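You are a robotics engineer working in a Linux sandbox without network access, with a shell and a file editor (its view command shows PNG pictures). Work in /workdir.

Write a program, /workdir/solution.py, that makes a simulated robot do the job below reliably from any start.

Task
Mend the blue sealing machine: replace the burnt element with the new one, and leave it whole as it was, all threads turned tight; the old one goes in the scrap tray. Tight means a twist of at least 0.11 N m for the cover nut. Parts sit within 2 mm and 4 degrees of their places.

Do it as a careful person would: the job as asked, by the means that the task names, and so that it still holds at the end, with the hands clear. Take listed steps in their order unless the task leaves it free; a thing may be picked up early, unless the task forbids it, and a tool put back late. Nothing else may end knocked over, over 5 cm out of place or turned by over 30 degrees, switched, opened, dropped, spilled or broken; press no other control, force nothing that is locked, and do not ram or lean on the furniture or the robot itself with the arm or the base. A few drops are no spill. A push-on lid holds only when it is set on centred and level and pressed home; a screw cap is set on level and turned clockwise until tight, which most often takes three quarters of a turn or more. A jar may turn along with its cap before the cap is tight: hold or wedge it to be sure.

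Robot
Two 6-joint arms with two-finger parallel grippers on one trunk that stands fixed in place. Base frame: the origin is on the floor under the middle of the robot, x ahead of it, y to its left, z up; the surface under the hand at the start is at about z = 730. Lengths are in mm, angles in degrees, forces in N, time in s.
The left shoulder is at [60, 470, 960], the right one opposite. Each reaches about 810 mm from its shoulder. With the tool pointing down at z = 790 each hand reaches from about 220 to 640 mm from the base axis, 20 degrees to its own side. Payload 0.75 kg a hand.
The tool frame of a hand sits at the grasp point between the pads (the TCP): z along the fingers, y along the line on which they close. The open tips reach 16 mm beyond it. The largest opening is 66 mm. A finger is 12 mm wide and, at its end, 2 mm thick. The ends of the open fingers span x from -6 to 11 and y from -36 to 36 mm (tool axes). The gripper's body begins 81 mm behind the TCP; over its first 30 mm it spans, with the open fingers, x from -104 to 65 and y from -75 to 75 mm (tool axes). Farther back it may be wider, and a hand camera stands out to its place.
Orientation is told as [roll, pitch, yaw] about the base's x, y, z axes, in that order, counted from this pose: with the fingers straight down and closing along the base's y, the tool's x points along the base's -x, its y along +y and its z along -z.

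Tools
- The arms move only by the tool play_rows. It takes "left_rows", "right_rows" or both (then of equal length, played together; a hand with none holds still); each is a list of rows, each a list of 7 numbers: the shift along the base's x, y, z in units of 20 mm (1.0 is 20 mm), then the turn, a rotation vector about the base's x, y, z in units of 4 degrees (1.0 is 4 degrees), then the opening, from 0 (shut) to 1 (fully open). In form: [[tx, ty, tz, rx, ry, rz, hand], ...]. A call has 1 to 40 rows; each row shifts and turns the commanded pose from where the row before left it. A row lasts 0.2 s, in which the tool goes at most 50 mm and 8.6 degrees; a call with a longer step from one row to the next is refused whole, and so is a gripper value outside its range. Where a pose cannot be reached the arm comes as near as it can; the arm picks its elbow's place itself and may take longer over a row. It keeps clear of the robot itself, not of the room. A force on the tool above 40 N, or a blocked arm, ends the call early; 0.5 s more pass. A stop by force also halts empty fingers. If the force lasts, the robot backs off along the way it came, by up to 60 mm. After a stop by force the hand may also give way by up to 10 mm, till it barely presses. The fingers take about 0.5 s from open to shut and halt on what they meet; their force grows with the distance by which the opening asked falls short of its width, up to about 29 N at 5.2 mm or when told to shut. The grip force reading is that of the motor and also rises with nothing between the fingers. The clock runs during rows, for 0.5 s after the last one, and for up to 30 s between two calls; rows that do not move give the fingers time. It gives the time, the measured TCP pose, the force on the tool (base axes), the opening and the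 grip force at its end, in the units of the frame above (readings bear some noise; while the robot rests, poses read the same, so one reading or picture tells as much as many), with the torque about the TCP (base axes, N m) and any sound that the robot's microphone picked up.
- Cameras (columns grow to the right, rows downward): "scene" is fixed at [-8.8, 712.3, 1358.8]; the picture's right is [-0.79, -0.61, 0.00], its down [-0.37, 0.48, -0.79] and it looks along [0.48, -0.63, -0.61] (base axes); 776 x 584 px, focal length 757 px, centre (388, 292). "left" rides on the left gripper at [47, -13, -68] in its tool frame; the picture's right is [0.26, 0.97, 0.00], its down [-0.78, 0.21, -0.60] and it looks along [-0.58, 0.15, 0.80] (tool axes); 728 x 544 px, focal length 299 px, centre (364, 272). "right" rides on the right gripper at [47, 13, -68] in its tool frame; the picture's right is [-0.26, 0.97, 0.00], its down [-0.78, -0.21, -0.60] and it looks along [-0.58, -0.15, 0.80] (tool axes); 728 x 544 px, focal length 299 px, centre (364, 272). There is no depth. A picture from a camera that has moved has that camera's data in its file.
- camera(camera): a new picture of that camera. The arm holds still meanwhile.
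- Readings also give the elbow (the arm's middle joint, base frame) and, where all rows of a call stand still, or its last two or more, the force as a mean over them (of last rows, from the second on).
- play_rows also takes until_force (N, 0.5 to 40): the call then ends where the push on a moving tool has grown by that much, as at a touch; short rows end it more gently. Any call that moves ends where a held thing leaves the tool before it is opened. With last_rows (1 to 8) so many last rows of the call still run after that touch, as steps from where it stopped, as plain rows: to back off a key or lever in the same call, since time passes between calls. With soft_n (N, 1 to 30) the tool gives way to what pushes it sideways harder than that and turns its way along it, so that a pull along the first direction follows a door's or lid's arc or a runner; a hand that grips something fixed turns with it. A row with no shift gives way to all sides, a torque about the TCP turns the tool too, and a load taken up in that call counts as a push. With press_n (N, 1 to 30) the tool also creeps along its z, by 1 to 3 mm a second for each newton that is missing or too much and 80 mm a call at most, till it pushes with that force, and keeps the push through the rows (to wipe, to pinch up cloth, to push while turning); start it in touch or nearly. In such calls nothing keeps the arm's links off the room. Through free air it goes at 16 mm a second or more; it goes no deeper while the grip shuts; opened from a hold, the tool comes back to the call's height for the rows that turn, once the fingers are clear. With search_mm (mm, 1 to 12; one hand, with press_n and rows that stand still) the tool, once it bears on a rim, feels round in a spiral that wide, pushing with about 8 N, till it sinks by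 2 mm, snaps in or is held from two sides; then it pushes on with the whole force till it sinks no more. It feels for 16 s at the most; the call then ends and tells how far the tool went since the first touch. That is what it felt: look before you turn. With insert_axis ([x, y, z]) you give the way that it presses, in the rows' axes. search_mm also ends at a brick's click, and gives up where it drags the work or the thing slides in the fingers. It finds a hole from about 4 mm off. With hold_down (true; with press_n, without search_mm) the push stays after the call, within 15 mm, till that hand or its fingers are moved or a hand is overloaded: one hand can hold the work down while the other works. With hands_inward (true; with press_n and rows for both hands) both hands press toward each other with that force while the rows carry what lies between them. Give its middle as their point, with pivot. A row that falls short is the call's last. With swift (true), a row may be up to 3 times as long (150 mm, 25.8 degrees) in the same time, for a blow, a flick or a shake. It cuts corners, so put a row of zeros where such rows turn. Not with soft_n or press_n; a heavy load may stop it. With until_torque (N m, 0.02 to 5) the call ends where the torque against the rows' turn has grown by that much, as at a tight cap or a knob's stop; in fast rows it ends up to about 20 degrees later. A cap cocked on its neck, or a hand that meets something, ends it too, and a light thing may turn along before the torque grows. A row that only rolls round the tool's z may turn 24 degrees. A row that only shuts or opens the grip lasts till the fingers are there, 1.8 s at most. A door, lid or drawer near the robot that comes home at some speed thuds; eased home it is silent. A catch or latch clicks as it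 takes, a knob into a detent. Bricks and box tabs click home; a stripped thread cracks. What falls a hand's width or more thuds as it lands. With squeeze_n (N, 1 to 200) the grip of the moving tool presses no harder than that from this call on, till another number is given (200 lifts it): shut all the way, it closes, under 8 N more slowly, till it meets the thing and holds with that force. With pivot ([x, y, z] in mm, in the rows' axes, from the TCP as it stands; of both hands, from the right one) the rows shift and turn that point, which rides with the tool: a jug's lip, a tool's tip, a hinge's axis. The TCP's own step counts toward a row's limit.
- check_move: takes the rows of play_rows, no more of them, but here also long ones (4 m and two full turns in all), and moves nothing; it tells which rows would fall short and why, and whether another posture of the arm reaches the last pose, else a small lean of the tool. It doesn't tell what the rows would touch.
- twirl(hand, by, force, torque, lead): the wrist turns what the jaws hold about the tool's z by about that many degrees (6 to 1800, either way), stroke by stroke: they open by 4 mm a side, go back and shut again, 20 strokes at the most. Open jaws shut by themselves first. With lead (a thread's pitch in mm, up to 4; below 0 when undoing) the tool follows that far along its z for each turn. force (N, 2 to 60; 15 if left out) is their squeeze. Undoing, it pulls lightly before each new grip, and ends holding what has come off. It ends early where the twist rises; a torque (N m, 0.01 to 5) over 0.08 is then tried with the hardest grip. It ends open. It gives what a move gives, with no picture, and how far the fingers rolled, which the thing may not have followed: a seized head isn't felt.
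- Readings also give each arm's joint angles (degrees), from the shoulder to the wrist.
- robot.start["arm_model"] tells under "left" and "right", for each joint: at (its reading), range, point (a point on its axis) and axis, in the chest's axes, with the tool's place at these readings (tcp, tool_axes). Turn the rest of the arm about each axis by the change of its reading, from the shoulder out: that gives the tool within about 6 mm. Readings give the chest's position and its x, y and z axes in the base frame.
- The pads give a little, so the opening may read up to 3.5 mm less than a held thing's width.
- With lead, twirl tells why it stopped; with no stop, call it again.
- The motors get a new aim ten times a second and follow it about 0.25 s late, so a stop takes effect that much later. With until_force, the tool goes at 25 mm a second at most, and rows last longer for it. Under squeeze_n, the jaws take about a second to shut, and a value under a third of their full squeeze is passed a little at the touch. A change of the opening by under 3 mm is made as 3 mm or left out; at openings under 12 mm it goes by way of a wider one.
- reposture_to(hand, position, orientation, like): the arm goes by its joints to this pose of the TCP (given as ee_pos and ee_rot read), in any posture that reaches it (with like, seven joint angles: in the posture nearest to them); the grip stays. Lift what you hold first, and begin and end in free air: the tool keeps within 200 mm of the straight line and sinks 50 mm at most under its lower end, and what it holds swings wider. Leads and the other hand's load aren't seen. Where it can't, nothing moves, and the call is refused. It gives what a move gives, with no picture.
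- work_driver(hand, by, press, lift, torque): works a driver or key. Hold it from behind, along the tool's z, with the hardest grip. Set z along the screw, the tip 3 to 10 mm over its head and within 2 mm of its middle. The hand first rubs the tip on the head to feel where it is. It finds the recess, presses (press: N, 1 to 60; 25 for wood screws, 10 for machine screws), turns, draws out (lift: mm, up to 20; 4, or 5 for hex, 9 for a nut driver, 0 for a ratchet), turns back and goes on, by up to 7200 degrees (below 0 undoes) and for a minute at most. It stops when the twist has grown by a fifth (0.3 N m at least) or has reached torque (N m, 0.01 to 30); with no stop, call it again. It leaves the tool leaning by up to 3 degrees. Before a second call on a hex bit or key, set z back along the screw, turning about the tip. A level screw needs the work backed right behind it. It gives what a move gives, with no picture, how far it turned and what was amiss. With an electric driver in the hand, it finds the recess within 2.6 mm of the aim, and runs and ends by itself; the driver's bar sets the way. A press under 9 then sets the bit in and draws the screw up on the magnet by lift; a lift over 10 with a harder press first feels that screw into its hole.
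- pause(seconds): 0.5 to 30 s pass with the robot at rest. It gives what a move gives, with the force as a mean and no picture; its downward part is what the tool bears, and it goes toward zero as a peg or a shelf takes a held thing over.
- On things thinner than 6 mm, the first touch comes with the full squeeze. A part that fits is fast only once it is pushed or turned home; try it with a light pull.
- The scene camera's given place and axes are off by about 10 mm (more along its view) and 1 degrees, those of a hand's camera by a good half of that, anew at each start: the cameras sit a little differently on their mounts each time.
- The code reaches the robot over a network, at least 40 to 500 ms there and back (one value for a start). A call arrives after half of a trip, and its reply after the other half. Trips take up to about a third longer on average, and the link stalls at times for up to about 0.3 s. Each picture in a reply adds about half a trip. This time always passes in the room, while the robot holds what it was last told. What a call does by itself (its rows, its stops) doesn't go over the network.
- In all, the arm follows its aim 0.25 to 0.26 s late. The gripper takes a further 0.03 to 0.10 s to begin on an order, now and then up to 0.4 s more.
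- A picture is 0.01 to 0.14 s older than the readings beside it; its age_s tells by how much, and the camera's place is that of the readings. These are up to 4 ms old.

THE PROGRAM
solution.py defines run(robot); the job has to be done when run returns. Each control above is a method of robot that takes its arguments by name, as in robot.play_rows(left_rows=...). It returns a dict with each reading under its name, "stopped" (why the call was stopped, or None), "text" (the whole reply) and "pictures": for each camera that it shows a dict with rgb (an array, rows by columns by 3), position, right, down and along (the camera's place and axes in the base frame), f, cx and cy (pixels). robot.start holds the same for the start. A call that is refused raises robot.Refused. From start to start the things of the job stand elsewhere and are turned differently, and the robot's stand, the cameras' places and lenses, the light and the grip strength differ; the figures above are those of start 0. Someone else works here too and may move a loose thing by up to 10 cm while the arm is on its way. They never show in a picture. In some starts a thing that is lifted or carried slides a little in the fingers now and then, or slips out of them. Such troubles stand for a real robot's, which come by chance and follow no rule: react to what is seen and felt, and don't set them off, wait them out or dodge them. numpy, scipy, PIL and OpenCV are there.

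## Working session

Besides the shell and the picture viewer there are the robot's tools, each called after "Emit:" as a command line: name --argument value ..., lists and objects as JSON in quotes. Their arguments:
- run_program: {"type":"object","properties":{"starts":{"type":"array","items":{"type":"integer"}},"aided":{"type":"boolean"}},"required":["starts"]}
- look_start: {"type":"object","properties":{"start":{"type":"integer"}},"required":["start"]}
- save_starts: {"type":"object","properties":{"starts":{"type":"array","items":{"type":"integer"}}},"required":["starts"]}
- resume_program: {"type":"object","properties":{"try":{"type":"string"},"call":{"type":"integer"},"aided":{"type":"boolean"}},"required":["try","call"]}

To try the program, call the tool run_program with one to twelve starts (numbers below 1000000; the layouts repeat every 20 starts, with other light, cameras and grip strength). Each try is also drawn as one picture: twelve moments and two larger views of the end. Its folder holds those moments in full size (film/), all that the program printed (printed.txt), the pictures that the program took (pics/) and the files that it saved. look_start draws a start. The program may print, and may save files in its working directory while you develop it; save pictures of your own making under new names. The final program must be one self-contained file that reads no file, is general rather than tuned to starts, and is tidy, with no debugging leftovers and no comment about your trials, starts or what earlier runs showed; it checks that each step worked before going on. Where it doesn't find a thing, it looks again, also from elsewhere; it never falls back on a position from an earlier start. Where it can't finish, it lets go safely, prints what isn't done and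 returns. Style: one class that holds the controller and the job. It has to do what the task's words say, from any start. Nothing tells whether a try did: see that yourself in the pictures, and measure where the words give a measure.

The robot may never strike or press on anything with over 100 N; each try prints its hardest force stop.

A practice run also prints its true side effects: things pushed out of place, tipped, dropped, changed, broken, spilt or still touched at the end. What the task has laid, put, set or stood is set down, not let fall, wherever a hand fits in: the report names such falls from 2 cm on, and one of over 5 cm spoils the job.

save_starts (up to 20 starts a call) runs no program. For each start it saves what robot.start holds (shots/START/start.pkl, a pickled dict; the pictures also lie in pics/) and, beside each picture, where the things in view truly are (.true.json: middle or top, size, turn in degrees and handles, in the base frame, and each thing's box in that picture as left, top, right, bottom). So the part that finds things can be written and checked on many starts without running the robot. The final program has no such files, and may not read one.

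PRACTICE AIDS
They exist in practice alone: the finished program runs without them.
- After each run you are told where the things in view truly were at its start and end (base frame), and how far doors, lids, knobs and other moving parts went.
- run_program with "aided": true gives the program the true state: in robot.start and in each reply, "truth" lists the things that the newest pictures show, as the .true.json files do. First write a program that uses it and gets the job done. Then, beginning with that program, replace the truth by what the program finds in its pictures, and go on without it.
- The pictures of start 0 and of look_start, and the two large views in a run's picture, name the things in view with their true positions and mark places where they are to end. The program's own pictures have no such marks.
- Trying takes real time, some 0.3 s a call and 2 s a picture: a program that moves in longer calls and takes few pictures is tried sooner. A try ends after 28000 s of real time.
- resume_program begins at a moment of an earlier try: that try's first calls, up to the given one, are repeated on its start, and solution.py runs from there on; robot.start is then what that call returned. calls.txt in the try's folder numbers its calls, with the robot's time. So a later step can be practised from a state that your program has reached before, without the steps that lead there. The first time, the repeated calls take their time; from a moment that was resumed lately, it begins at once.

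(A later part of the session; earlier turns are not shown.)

View /tmp/m1.png

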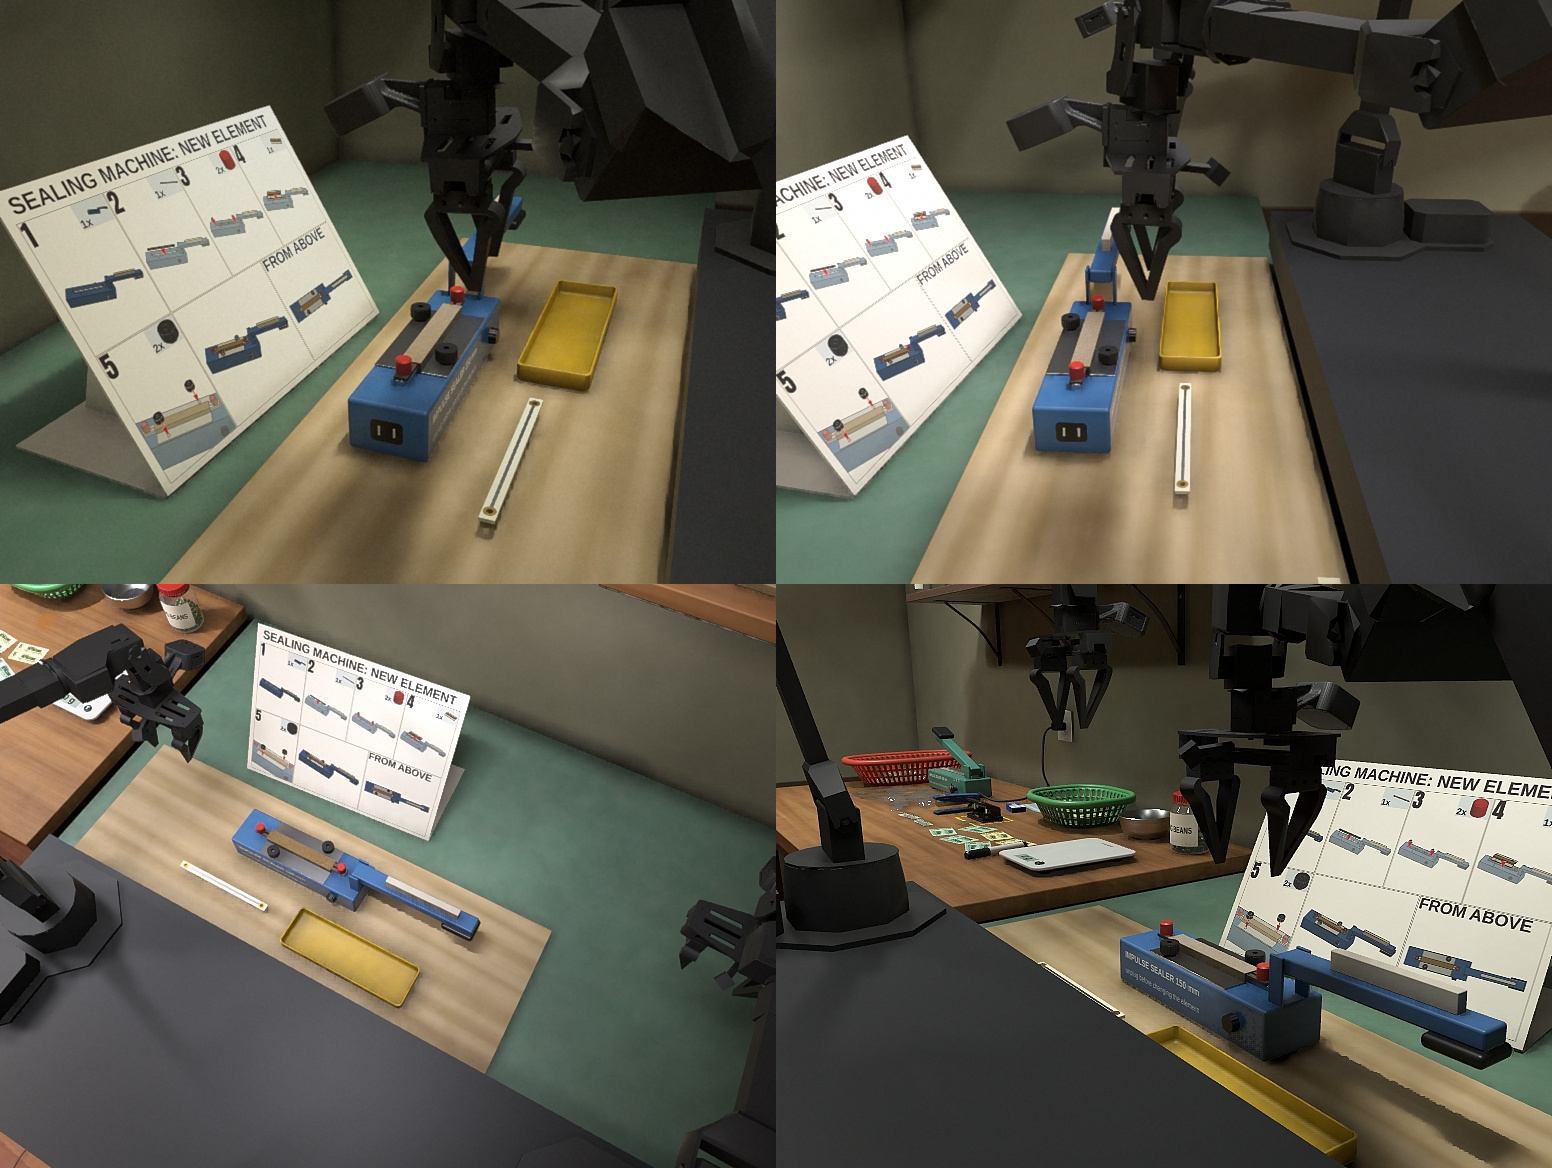

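```bash
mkdir -p /workdir/dev; cd /workdir; cat > dev/base0.py <<'EOF'
import numpy as np, pickle, time
from scipy.spatial.transform import Rotation as Rot
R0=np.diag([-1.,1.,-1.])
def rpy(r): return Rot.from_euler('xyz',r,degrees=True).as_matrix()@R0
class X:
    def __init__(s,robot):
        s.r=robot; s.last=robot.start; s.log=[]; s.grip={'left':1.,'right':1.}
    def pose(s,h): return np.array(s.last[h+'_ee_pos']),rpy(s.last[h+'_ee_rot'])
    def call(s,name,**k):
        o=getattr(s.r,name)(**k); s.last={**s.last,**o}; s.log.append((name,k,{a:b for a,b in o.items()})); return o
    def show(s,h,tag=''):
        l=s.last; print(tag,l['t'],l[h+'_ee_pos'],l[h+'_ee_rot'],'F',l[h+'_contact_force'],'M',l[h+'_moment'],'w',l[h+'_width'],l[h+'_gripper_force'],l['stopped'])
    def rel(s,h,d,w=(0,0,0),n=None,still=0,**k):
        d=np.array(d,float);w=np.array(w,float)
        n=n or max(1,int(np.ceil(max(np.linalg.norm(d)/25,np.linalg.norm(w)/7))))
        rows=[[*map(float,d/n/20),*map(float,w/n/4),s.grip[h]]]*n+[[0,0,0,0,0,0,s.grip[h]]]*still
        return s.call('play_rows',**{h+'_rows':rows},**k)
    def go(s,h,p,r,**k):
        p0,Rm=s.pose(h)
        return s.rel(h,np.array(p)-p0,Rot.from_matrix(rpy(r)@Rm.T).as_rotvec(degrees=True),**k)
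    def save(s): pickle.dump(s.log,open('log.pkl','wb'))
EOF
cat dev/base0.py > solution.py; cat >> solution.py <<'EOF'
def run(robot):
    x=X(robot); h='left'
    o=x.go(h,[380,190,950],[0,0,0]); print(o['text']); print(o.keys())
    x.go(h,[380,190,950],[0,0,0]); x.show(h)
    o=x.call('camera',camera=h); print(o['text']); print(o.keys(), o.get('truth'))
    x.go(h,[380,190,870],[0,0,0]); x.show(h); x.call('camera',camera=h)
    x.go(h,[380,278,850],[0,0,0]); x.show(h); x.call('camera',camera=h)
    x.go(h,[352,232,845],[0,0,0]); x.show(h); x.call('camera',camera=h)
    x.go(h,[265,380,800],[0,0,0]); x.show(h); x.call('camera',camera=h)
    x.go(h,[380,190,900],[0,0,0]); x.show(h)
    x.go(h,[380,190,870],[0,0,-90]); x.show(h); x.call('camera',camera=h)
    x.go(h,[380,190,900],[0,0,0]); x.show(h)
    x.go(h,[380,190,870],[0,0,90]); x.show(h); x.call('camera',camera=h)
    x.go(h,[450,220,950],[0,-30,0]); x.show(h); x.call('camera',camera=h)
    x.go(h,[480,300,900],[0,-30,0]); x.show(h); x.call('camera',camera=h)
    x.go(h,[520,150,980],[0,-30,0]); x.show(h); x.call('camera',camera=h)
    x.go(h,[380,190,950],[0,0,0]); x.show(h)
    for i in range(6):
        x.rel(h,[0,0,0]); x.show(h,'zero')
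    for i in range(8):
        x.rel(h,[1,0,0]); x.show(h,'x+1')
    for i in range(8):
        x.rel(h,[-1,0,0]); x.show(h,'x-1')
    for i in range(8):
        x.rel(h,[0,1,0]); x.show(h,'y+1')
    for i in range(8):
        x.rel(h,[0,0,1]); x.show(h,'z+1')
    for i in range(8):
        x.rel(h,[0,0,-1]); x.show(h,'z-1')
    x.save()
EOF
```

```text
(no output)
```

Emit:
run_program --starts '[1]' --aided true

```text
start 1: the program ran to its end; ended at 71 s after 70 calls; force stops 0; side effects: none; picture: runs/002_start1/film.png
truly, at the start (base frame, mm): new element middle [265.0, 350.0, 756.0], turned -90.0 degrees; non-stick cover middle [380.0, 240.0, 803.0], turned -90.0 degrees; terminal cap middle [380.0, 328.0, 815.0], turned -90.0 degrees; terminal cap middle [380.0, 152.0, 815.0], turned -90.0 degrees; cover nut middle [352.0, 282.0, 807.0], turned -90.0 degrees; cover nut middle [408.0, 198.0, 807.0], turned -90.0 degrees; burnt element middle [380.0, 240.0, 805.0], turned -90.0 degrees; scrap tray top [260.0, 70.0, 744.0], turned -90.0 degrees; blue sealing machine middle [376.0, 240.0, 794.0], turned -90.0 degrees; sealer repair work board middle [305.0, 220.0, 742.0], turned -90.0 degrees; sealer repair leaflet middle [628.0, 285.0, 863.0], turned -96.0 degrees
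truly, at the end (base frame, mm): new element middle [265.0, 350.0, 756.0], turned -90.0 degrees; non-stick cover middle [380.0, 240.0, 803.0], turned -90.0 degrees; terminal cap middle [380.0, 328.0, 815.0], turned -90.0 degrees; terminal cap middle [380.0, 152.0, 815.0], turned -90.0 degrees; cover nut middle [352.0, 282.0, 807.0], turned -90.0 degrees; cover nut middle [408.0, 198.0, 807.0], turned -90.0 degrees; burnt element middle [380.0, 240.0, 805.0], turned -90.0 degrees; scrap tray top [260.0, 70.0, 744.0], turned -90.0 degrees; blue sealing machine middle [376.0, 240.0, 794.0], turned -90.0 degrees; sealer repair work board middle [305.0, 220.0, 742.0], turned -90.0 degrees; sealing machine arm middle [380.0, -12.0, 843.0], turned to 178.0 degrees (shut 0.0, open 178.0); scrap tray middle [260.0, 70.0, 751.0], turned -90.0 degrees; sealer repair leaflet middle [628.0, 285.0, 863.0], turned -96.0 degrees
truly, parts that move: sealing machine arm turns from 0 (shut) to 178 (open) degrees: 178 at the start, 178 to 178 on the way, 178 at the end
0.7] [0.6, 0.0, -0.1] F [8.8, -6.1, 1.1] M [0.05, 0.02, -0.06] w 66.0 0.0 None
y+1 52.7 [382.0, 189.5, 949.4] [0.6, 0.0, -0.1] F [8.3, -6.1, 0.1] M [0.07, 0.01, -0.08] w 66.0 0.0 None
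y+1 53.6 [381.9, 189.5, 949.4] [0.6, 0.0, -0.1] F [6.6, -5.3, 0.3] M [0.05, 0.0, -0.02] w 66.0 0.1 None
y+1 54.4 [381.8, 189.6, 949.6] [0.6, 0.0, -0.1] F [6.7, -6.1, 0.5] M [0.1, 0.05, 0.03] w 66.0 0.0 None
y+1 55.2 [381.3, 190.0, 950.3] [0.6, 0.0, -0.1] F [8.5, -7.2, 0.1] M [0.06, 0.08, 0.07] w 66.0 0.1 None
y+1 56.0 [380.8, 190.7, 950.3] [0.6, 0.0, -0.1] F [7.0, -7.6, 0.0] M [0.09, 0.06, 0.11] w 66.0 0.1 None
y+1 56.8 [380.6, 190.9, 950.1] [0.6, 0.0, -0.1] F [6.7, -6.7, -0.2] M [0.11, 0.08, 0.06] w 66.0 0.1 None
y+1 57.6 [380.6, 191.5, 950.8] [0.5, -0.1, -0.1] F [5.7, -7.4, 1.1] M [0.06, 0.02, 0.11] w 66.0 0.1 None
z+1 58.4 [380.2, 191.8, 951.6] [0.5, -0.1, -0.1] F [7.3, -6.7, -0.1] M [-0.03, -0.03, 0.08] w 66.0 0.1 None
z+1 59.2 [380.3, 192.3, 951.6] [0.5, -0.1, -0.1] F [5.2, -6.4, -0.7] M [-0.1, -0.14, 0.09] w 66.0 0.0 None
z+1 60.0 [379.9, 192.8, 952.0] [0.6, 0.0, -0.1] F [4.3, -5.8, -1.4] M [-0.05, -0.13, 0.04] w 66.0 0.0 None
z+1 60.9 [379.8, 193.0, 952.3] [0.6, 0.1, -0.1] F [4.0, -5.1, -2.1] M [-0.05, -0.09, 0.11] w 66.0 0.1 None
z+1 61.7 [379.2, 193.5, 952.4] [0.8, 0.2, -0.1] F [3.0, -3.0, -3.0] M [-0.05, -0.13, 0.07] w 66.0 0.1 None
z+1 62.5 [378.5, 194.4, 952.6] [0.9, 0.4, -0.1] F [1.5, -1.3, -4.1] M [0.0, -0.11, 0.1] w 66.0 0.0 None
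z+1 63.3 [378.3, 194.9, 953.6] [1.0, 0.5, -0.1] F [0.5, -1.6, -4.8] M [-0.05, -0.12, 0.04] w 66.0 0.0 None
z+1 64.1 [378.2, 195.1, 954.1] [1.0, 0.5, -0.1] F [0.1, -0.7, -5.3] M [-0.06, -0.07, 0.09] w 66.0 0.1 None
z-1 64.9 [378.5, 194.8, 954.5] [1.0, 0.5, -0.1] F [0.9, -1.6, -3.1] M [0.11, 0.04, 0.1] w 66.0 0.0 None
z-1 65.8 [378.6, 194.8, 954.6] [0.9, 0.4, -0.1] F [1.7, -1.8, -2.1] M [0.13, 0.07, 0.04] w 66.0 0.0 None
z-1 66.6 [379.2, 193.9, 954.6] [0.8, 0.2, -0.1] F [2.3, -3.5, -1.3] M [0.09, 0.05, 0.04] w 66.0 0.0 None
z-1 67.4 [379.7, 193.5, 954.7] [0.6, 0.1, -0.1] F [3.9, -3.5, -0.7] M [0.1, 0.09, 0.08] w 66.0 0.1 None
z-1 68.2 [380.0, 192.9, 954.8] [0.5, -0.1, -0.1] F [5.0, -5.7, 0.2] M [0.09, 0.08, 0.09] w 66.0 0.1 None
z-1 69.0 [380.4, 192.7, 954.8] [0.4, -0.2, -0.1] F [3.6, -3.3, -0.2] M [0.1, 0.03, 0.07] w 66.0 0.0 None
z-1 69.9 [380.3, 193.1, 953.8] [0.4, -0.2, -0.1] F [5.1, -5.2, 0.7] M [0.1, 0.09, 0.05] w 66.0 0.1 None
z-1 70.7 [380.6, 192.8, 953.7] [0.3, -0.3, -0.1] F [4.9, -4.2, 2.5] M [0.11, 0.11, 0.06] w 66.0 0.1 None
```

```bash
cd /workdir; ls runs/002_start1 runs/002_start1/pics; head -90 runs/002_start1/printed.txt | cut -c1-330; head -5 runs/002_start1/calls.txt | cut -c1-300
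```

```text
runs/002_start1:
calls.txt
film
film.png
log.pkl
pics
printed.txt
solution.py

runs/002_start1/pics:
000_left.json
000_left.png
000_right.json
000_right.png
000_scene.json
000_scene.png
003_left.json
003_left.png
006_left.json
006_left.png
008_left.json
008_left.png
010_left.json
010_left.png
013_left.json
013_left.png
017_left.json
017_left.png
021_left.json
021_left.png
023_left.json
023_left.png
026_left.json
026_left.png
028_left.json
028_left.png
t: 3.2
left_ee_pos: [377.4, 194.2, 947.5]
left_ee_rot: [0.9, 0.2, -0.2]
left_contact_force: [-5.6, 5.0, -1.6]
left_moment: [0.08, 0.09, -0.09]
left_width: 66.0
left_gripper_force: 0.1
left_joint angles: [41.2, 15.2, 0.0, 91.7, -0.5, 73.9, 41.1]
left_elbow: [162.1, 380.1, 1234.0]
right_ee_pos: [394.8, -471.2, 1034.3]
right_ee_rot: [-0.1, 1.1, -0.1]
right_contact_force: [-1.0, -1.4, -0.9]
right_moment: [0.08, 0.02, 0.03]
right_width: 66.0
right_gripper_force: 0.1
right_joint angles: [-0.1, -3.7, 0.0, 99.3, -0.1, 85.5, -0.1]
right_elbow: [100.0, -469.9, 1262.9]
left joints allow a turn about the tool's z of: [210.0, -130.0]
chest position: [-0.1, -0.0, 959.9]
chest axes: [[1.0, 0.0, 0.0], [0.0, 1.0, 0.0], [0.0, 0.0, 1.0]]
dict_keys(['stopped', 'text', 't', 'left_ee_pos', 'left_ee_rot', 'left_contact_force', 'left_moment', 'left_width', 'left_gripper_force', 'left_joint angles', 'left_elbow', 'right_ee_pos', 'right_ee_rot', 'right_contact_force', 'right_moment', 'right_width', 'right_gripper_force', 'right_joint angles', 'right_elbow', "left joint
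 4.1 [380.5, 190.3, 949.6] [0.2, -0.2, 0.3] F [-5.3, 6.1, -1.5] M [0.08, 0.02, -0.1] w 66.0 0.0 None
taken
dict_keys(['stopped', 'text', 'taken', 'truth', 'pictures']) [{'name': 'new element', 'centre': [265.0, 350.0, 756.0], 'size': [196.0, 14.0, 4.0], 'yaw': -90.0, 'tilt': 0, 'foot_top_z': [754.0, 758.0]}, {'name': 'non-stick cover', 'centre': [380.0, 240.0, 803.0], 'size': [140.0, 76.0, 13.0], 'yaw': -90.0, 'tilt': 0, 'foot_top_z'
 5.7 [381.7, 186.1, 875.6] [-0.7, -0.3, 0.0] F [1.0, -1.2, 2.2] M [0.12, 0.02, 0.09] w 66.0 0.0 None
 7.3 [377.8, 277.7, 842.9] [0.1, 0.8, -0.1] F [6.0, -4.3, -2.6] M [0.02, 0.07, 0.12] w 66.0 0.0 None
 8.8 [349.9, 237.3, 844.2] [0.4, 0.4, -0.2] F [-1.3, 2.3, -3.6] M [0.05, 0.02, -0.06] w 66.0 0.0 None
 10.9 [268.0, 374.0, 807.6] [-0.5, -0.8, 0.2] F [4.6, -3.6, -2.2] M [0.01, 0.08, 0.05] w 66.0 0.1 None
 13.7 [378.7, 196.1, 894.9] [0.0, -0.3, 0.2] F [-5.1, 5.4, -0.8] M [-0.05, -0.02, -0.11] w 66.0 0.1 None
 16.9 [380.1, 188.4, 871.2] [-1.7, 0.0, -89.6] F [-5.7, 4.3, 1.1] M [0.14, 0.07, 0.05] w 66.0 0.0 None
 20.3 [380.4, 191.3, 889.5] [2.7, 1.2, -0.8] F [1.5, 0.7, -4.8] M [0.04, -0.04, -0.12] w 66.0 0.0 None
 23.5 [383.9, 186.2, 883.1] [-1.2, -2.6, 90.2] F [0.7, -0.4, 2.7] M [0.03, 0.1, -0.07] w 66.0 0.1 None
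 27.2 [446.8, 216.8, 941.1] [0.6, -27.8, -0.3] F [6.4, -6.8, -0.3] M [0.08, 0.11, 0.13] w 66.0 0.0 None
 28.9 [480.0, 300.6, 903.3] [-0.7, -30.2, 0.6] F [5.4, -3.0, 0.5] M [0.02, 0.12, 0.19] w 66.0 0.0 None
 31.1 [520.3, 154.4, 976.9] [0.5, -30.1, -0.4] F [-8.1, 6.7, -1.7] M [-0.05, -0.1, 0.04] w 66.0 0.0 None
 33.1 [383.7, 187.4, 950.2] [0.5, -0.3, 0.5] F [7.4, -6.2, -0.1] M [0.0, -0.06, 0.1] w 66.0 0.2 None
zero 33.9 [382.9, 187.5, 950.2] [0.5, -0.1, 0.5] F [7.0, -6.8, -0.9] M [-0.05, -0.14, 0.06] w 66.0 0.0 None
zero 34.7 [382.8, 187.5, 950.2] [0.5, -0.1, 0.5] F [6.3, -6.4, -0.7] M [-0.04, -0.1, 0.05] w 66.0 0.0 None
zero 35.5 [382.7, 187.5, 950.2] [0.5, -0.1, 0.5] F [7.5, -6.0, -0.3] M [-0.05, -0.06, 0.12] w 66.0 0.1 None
zero 36.4 [382.5, 187.6, 950.3] [0.5, -0.1, 0.5] F [6.4, -4.9, -1.1] M [-0.05, -0.12, 0.07] w 66.0 0.0 None
zero 37.2 [382.4, 187.6, 950.3] [0.5, -0.1, 0.5] F [6.3, -5.4, 0.2] M [-0.05, -0.12, 0.08] w 66.0 0.0 None
zero 38.0 [382.3, 187.4, 950.4] [0.5, -0.1, 0.5] F [6.5, -5.3, -0.8] M [-0.01, -0.09, 0.09] w 66.0 0.1 None
x+1 38.8 [382.2, 187.4, 950.4] [0.5, -0.1, 0.4] F [5.6, -5.4, 0.2] M [0.06, 0.03, 0.13] w 66.0 0.0 None
x+1 39.6 [382.2, 187.4, 950.5] [0.5, -0.1, 0.4] F [2.0, -1.8, -1.5] M [-0.01, -0.09, 0.15] w 66.0 0.0 None
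x+1 40.5 [382.1, 187.4, 950.5] [0.6, -0.1, 0.2] F [0.0, 0.1, -2.0] M [-0.03, -0.14, 0.08] w 66.0 0.1 None
x+1 41.3 [382.0, 187.5, 950.7] [0.6, 0.0, 0.1] F [-3.3, 1.6, -2.7] M [-0.01, -0.12, 0.1] w 66.0 0.2 None
x+1 42.1 [382.9, 187.0, 952.4] [0.5, -0.1, 0.0] F [-6.1, 4.5, -2.5] M [-0.05, -0.15, 0.09] w 66.0 0.0 None
x+1 42.9 [383.0, 186.9, 952.6] [0.5, -0.2, -0.1] F [-6.3, 3.6, -2.3] M [0.0, -0.11, 0.11] w 66.0 0.1 None
x+1 43.8 [384.3, 187.0, 953.6] [0.4, -0.3, -0.1] F [-6.5, 5.5, -1.9] M [-0.05, -0.14, 0.11] w 66.0 0.1 None
x+1 44.6 [385.4, 187.0, 954.5] [0.3, -0.4, -0.1] F [-7.3, 5.2, -2.0] M [-0.06, -0.14, 0.09] w 66.0 0.1 None
x-1 45.4 [385.5, 186.9, 954.6] [0.3, -0.4, -0.1] F [-6.2, 5.4, -1.2] M [-0.03, -0.1, 0.06] w 66.0 0.0 None
x-1 46.2 [385.6, 186.9, 954.6] [0.3, -0.4, -0.1] F [-4.8, 3.5, -0.4] M [-0.04, -0.08, -0.01] w 66.0 0.1 None
x-1 47.1 [385.7, 186.9, 954.6] [0.3, -0.4, -0.1] F [2.2, -1.8, 1.3] M [0.11, 0.05, -0.02] w 66.0 0.1 None
x-1 47.9 [385.6, 186.9, 954.6] [0.3, -0.4, -0.1] F [1.5, -1.7, 1.6] M [0.07, 0.06, -0.07] w 66.0 0.0 None
x-1 48.7 [385.7, 186.8, 954.5] [0.2, -0.4, -0.1] F [4.5, -3.4, 0.9] M [0.08, 0.1, -0.06] w 66.0 0.0 None
x-1 49.5 [385.5, 187.0, 954.1] [0.3, -0.4, -0.1] F [4.6, -3.0, 2.0] M [0.06, 0.09, -0.09] w 66.0 0.1 None
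x-1 50.3 [384.6, 187.5, 952.6] [0.4, -0.2, -0.1] F [6.3, -4.9, 1.7] M [0.1, 0.06, -0.08] w 66.0 0.1 None
x-1 51.1 [383.5, 188.2, 951.0] [0.5, -0.1, -0.1] F [7.4, -5.3, 0.5] M [0.09, 0.12, -0.08] w 66.0 0.0 None
y+1 51.9 [383.2, 188.4, 950.7] [0.6, 0.0, -0.1] F [8.8, -6.1, 1.1] M [0.05, 0.02, -0.06] w 66.0 0.0 None
y+1 52.7 [382.0, 189.5, 949.4] [0.6, 0.0, -0.1] F [8.3, -6.1, 0.1] M [0.07, 0.01, -0.08] w 66.0 0.0 None
y+1 53.6 [381.9, 189.5, 949.4] [0.6, 0.0, -0.1] F [6.6, -5.3, 0.3] M [0.05, 0.0, -0.02] w 66.0 0.1 None
y+1 54.4 [381.8, 189.6, 949.6] [0.6, 0.0, -0.1] F [6.7, -6.1, 0.5] M [0.1, 0.05, 0.03] w 66.0 0.0 None
y+1 55.2 [381.3, 190.0, 950.3] [0.6, 0.0, -0.1] F [8.5, -7.2, 0.1] M [0.06, 0.08, 0.07] w 66.0 0.1 None
y+1 56.0 [380.8, 190.7, 950.3] [0.6, 0.0, -0.1] F [7.0, -7.6, 0.0] M [0.09, 0.06, 0.11] w 66.0 0.1 None
y+1 56.8 [380.6, 190.9, 950.1] [0.6, 0.0, -0.1] F [6.7, -6.7, -0.2] M [0.11, 0.08, 0.06] w 66.0 0.1 None
y+1 57.6 [380.6, 191.5, 950.8] [0.5, -0.1, -0.1] F [5.7, -7.4, 1.1] M [0.06, 0.02, 0.11] w 66.0 0.1 None
z+1 58.4 [380.2, 191.8, 951.6] [0.5, -0.1, -0.1] F [7.3, -6.7, -0.1] M [-0.03, -0.03, 0.08] w 66.0 0.1 None
z+1 59.2 [380.3, 192.3, 951.6] [0.5, -0.1, -0.1] F [5.2, -6.4, -0.7] M [-0.1, -0.14, 0.09] w 66.0 0.0 None
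z+1 60.0 [379.9, 192.8, 952.0] [0.6, 0.0, -0.1] F [4.3, -5.8, -1.4] M [-0.05, -0.13, 0.04] w 66.0 0.0 None
z+1 60.9 [379.8, 193.0, 952.3] [0.6, 0.1, -0.1] F [4.0, -5.1, -2.1] M [-0.05, -0.09, 0.11] w 66.0 0.1 None
z+1 61.7 [379.2, 193.5, 952.4] [0.8, 0.2, -0.1] F [3.0, -3.0, -3.0] M [-0.05, -0.13, 0.07] w 66.0 0.1 None
z+1 62.5 [378.5, 194.4, 952.6] [0.9, 0.4, -0.1] F [1.5, -1.3, -4.1] M [0.0, -0.11, 0.1] w 66.0 0.0 None
z+1 63.3 [378.3, 194.9, 953.6] [1.0, 0.5, -0.1] F [0.5, -1.6, -4.8] M [-0.05, -0.12, 0.04] w 66.0 0.0 None
z+1 64.1 [378.2, 195.1, 954.1] [1.0, 0.5, -0.1] F [0.1, -0.7, -5.3] M [-0.06, -0.07, 0.09] w 66.0 0.1 None
z-1 64.9 [378.5, 194.8, 954.5] [1.0, 0.5, -0.1] F [0.9, -1.6, -3.1] M [0.11, 0.04, 0.1] w 66.0 0.0 None
z-1 65.8 [378.6, 194.8, 954.6] [0.9, 0.4, -0.1] F [1.7, -1.8, -2.1] M [0.13, 0.07, 0.04] w 66.0 0.0 None
z-1 66.6 [379.2, 193.9, 954.6] [0.8, 0.2, -0.1] F [2.3, -3.5, -1.3] M [0.09, 0.05, 0.04] w 66.0 0.0 None
z-1 67.4 [379.7, 193.5, 954.7] [0.6, 0.1, -0.1] F [3.9, -3.5, -0.7] M [0.1, 0.09, 0.08] w 66.0 0.1 None
z-1 68.2 [380.0, 192.9, 954.8] [0.5, -0.1, -0.1] F [5.0, -5.7, 0.2] M [0.09, 0.08, 0.09] w 66.0 0.1 None
z-1 69.0 [380.4, 192.7, 954.8] [0.4, -0.2, -0.1] F [3.6, -3.3, -0.2] M [0.1, 0.03, 0.07] w 66.0 0.0 None
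z-1 69.9 [380.3, 193.1, 953.8] [0.4, -0.2, -0.1] F [5.1, -5.2, 0.7] M [0.1, 0.09, 0.05] w 66.0 0.1 None
z-1 70.7 [380.6, 192.8, 953.7] [0.3, -0.3, -0.1] F [4.9, -4.2, 2.5] M [0.11, 0.11, 0.06] w 66.0 0.1 None
1 3.2 s play_rows
2 4.1 s play_rows
3 4.2 s camera
4 5.7 s play_rows
5 5.8 s camera
```

```bash
cd /workdir; cat > dev/mont.py <<'EOF'
import sys
from PIL import Image
# usage: mont.py out cols scale files...
out,cols,sc=sys.argv[1],int(sys.argv[2]),float(sys.argv[3]); fs=sys.argv[4:]
ims=[Image.open(f).convert('RGB') for f in fs]
w=int(max(i.width for i in ims)*sc);h=int(max(i.height for i in ims)*sc)
W=Image.new('RGB',(w*cols,h*((len(ims)+cols-1)//cols)))
for j,i in enumerate(ims): W.paste(i.resize((int(i.width*sc),int(i.height*sc)),Image.LANCZOS),((j%cols)*w,(j//cols)*h))
W.save(out)
EOF
P=runs/002_start1/pics; python3 dev/mont.py /tmp/a.png 2 1 $P/003_left.png $P/006_left.png $P/008_left.png $P/010_left.png;  python3 dev/mont.py /tmp/b.png 2 1 $P/013_left.png $P/017_left.png $P/021_left.png $P/026_left.png
```

```text
(no output)
```

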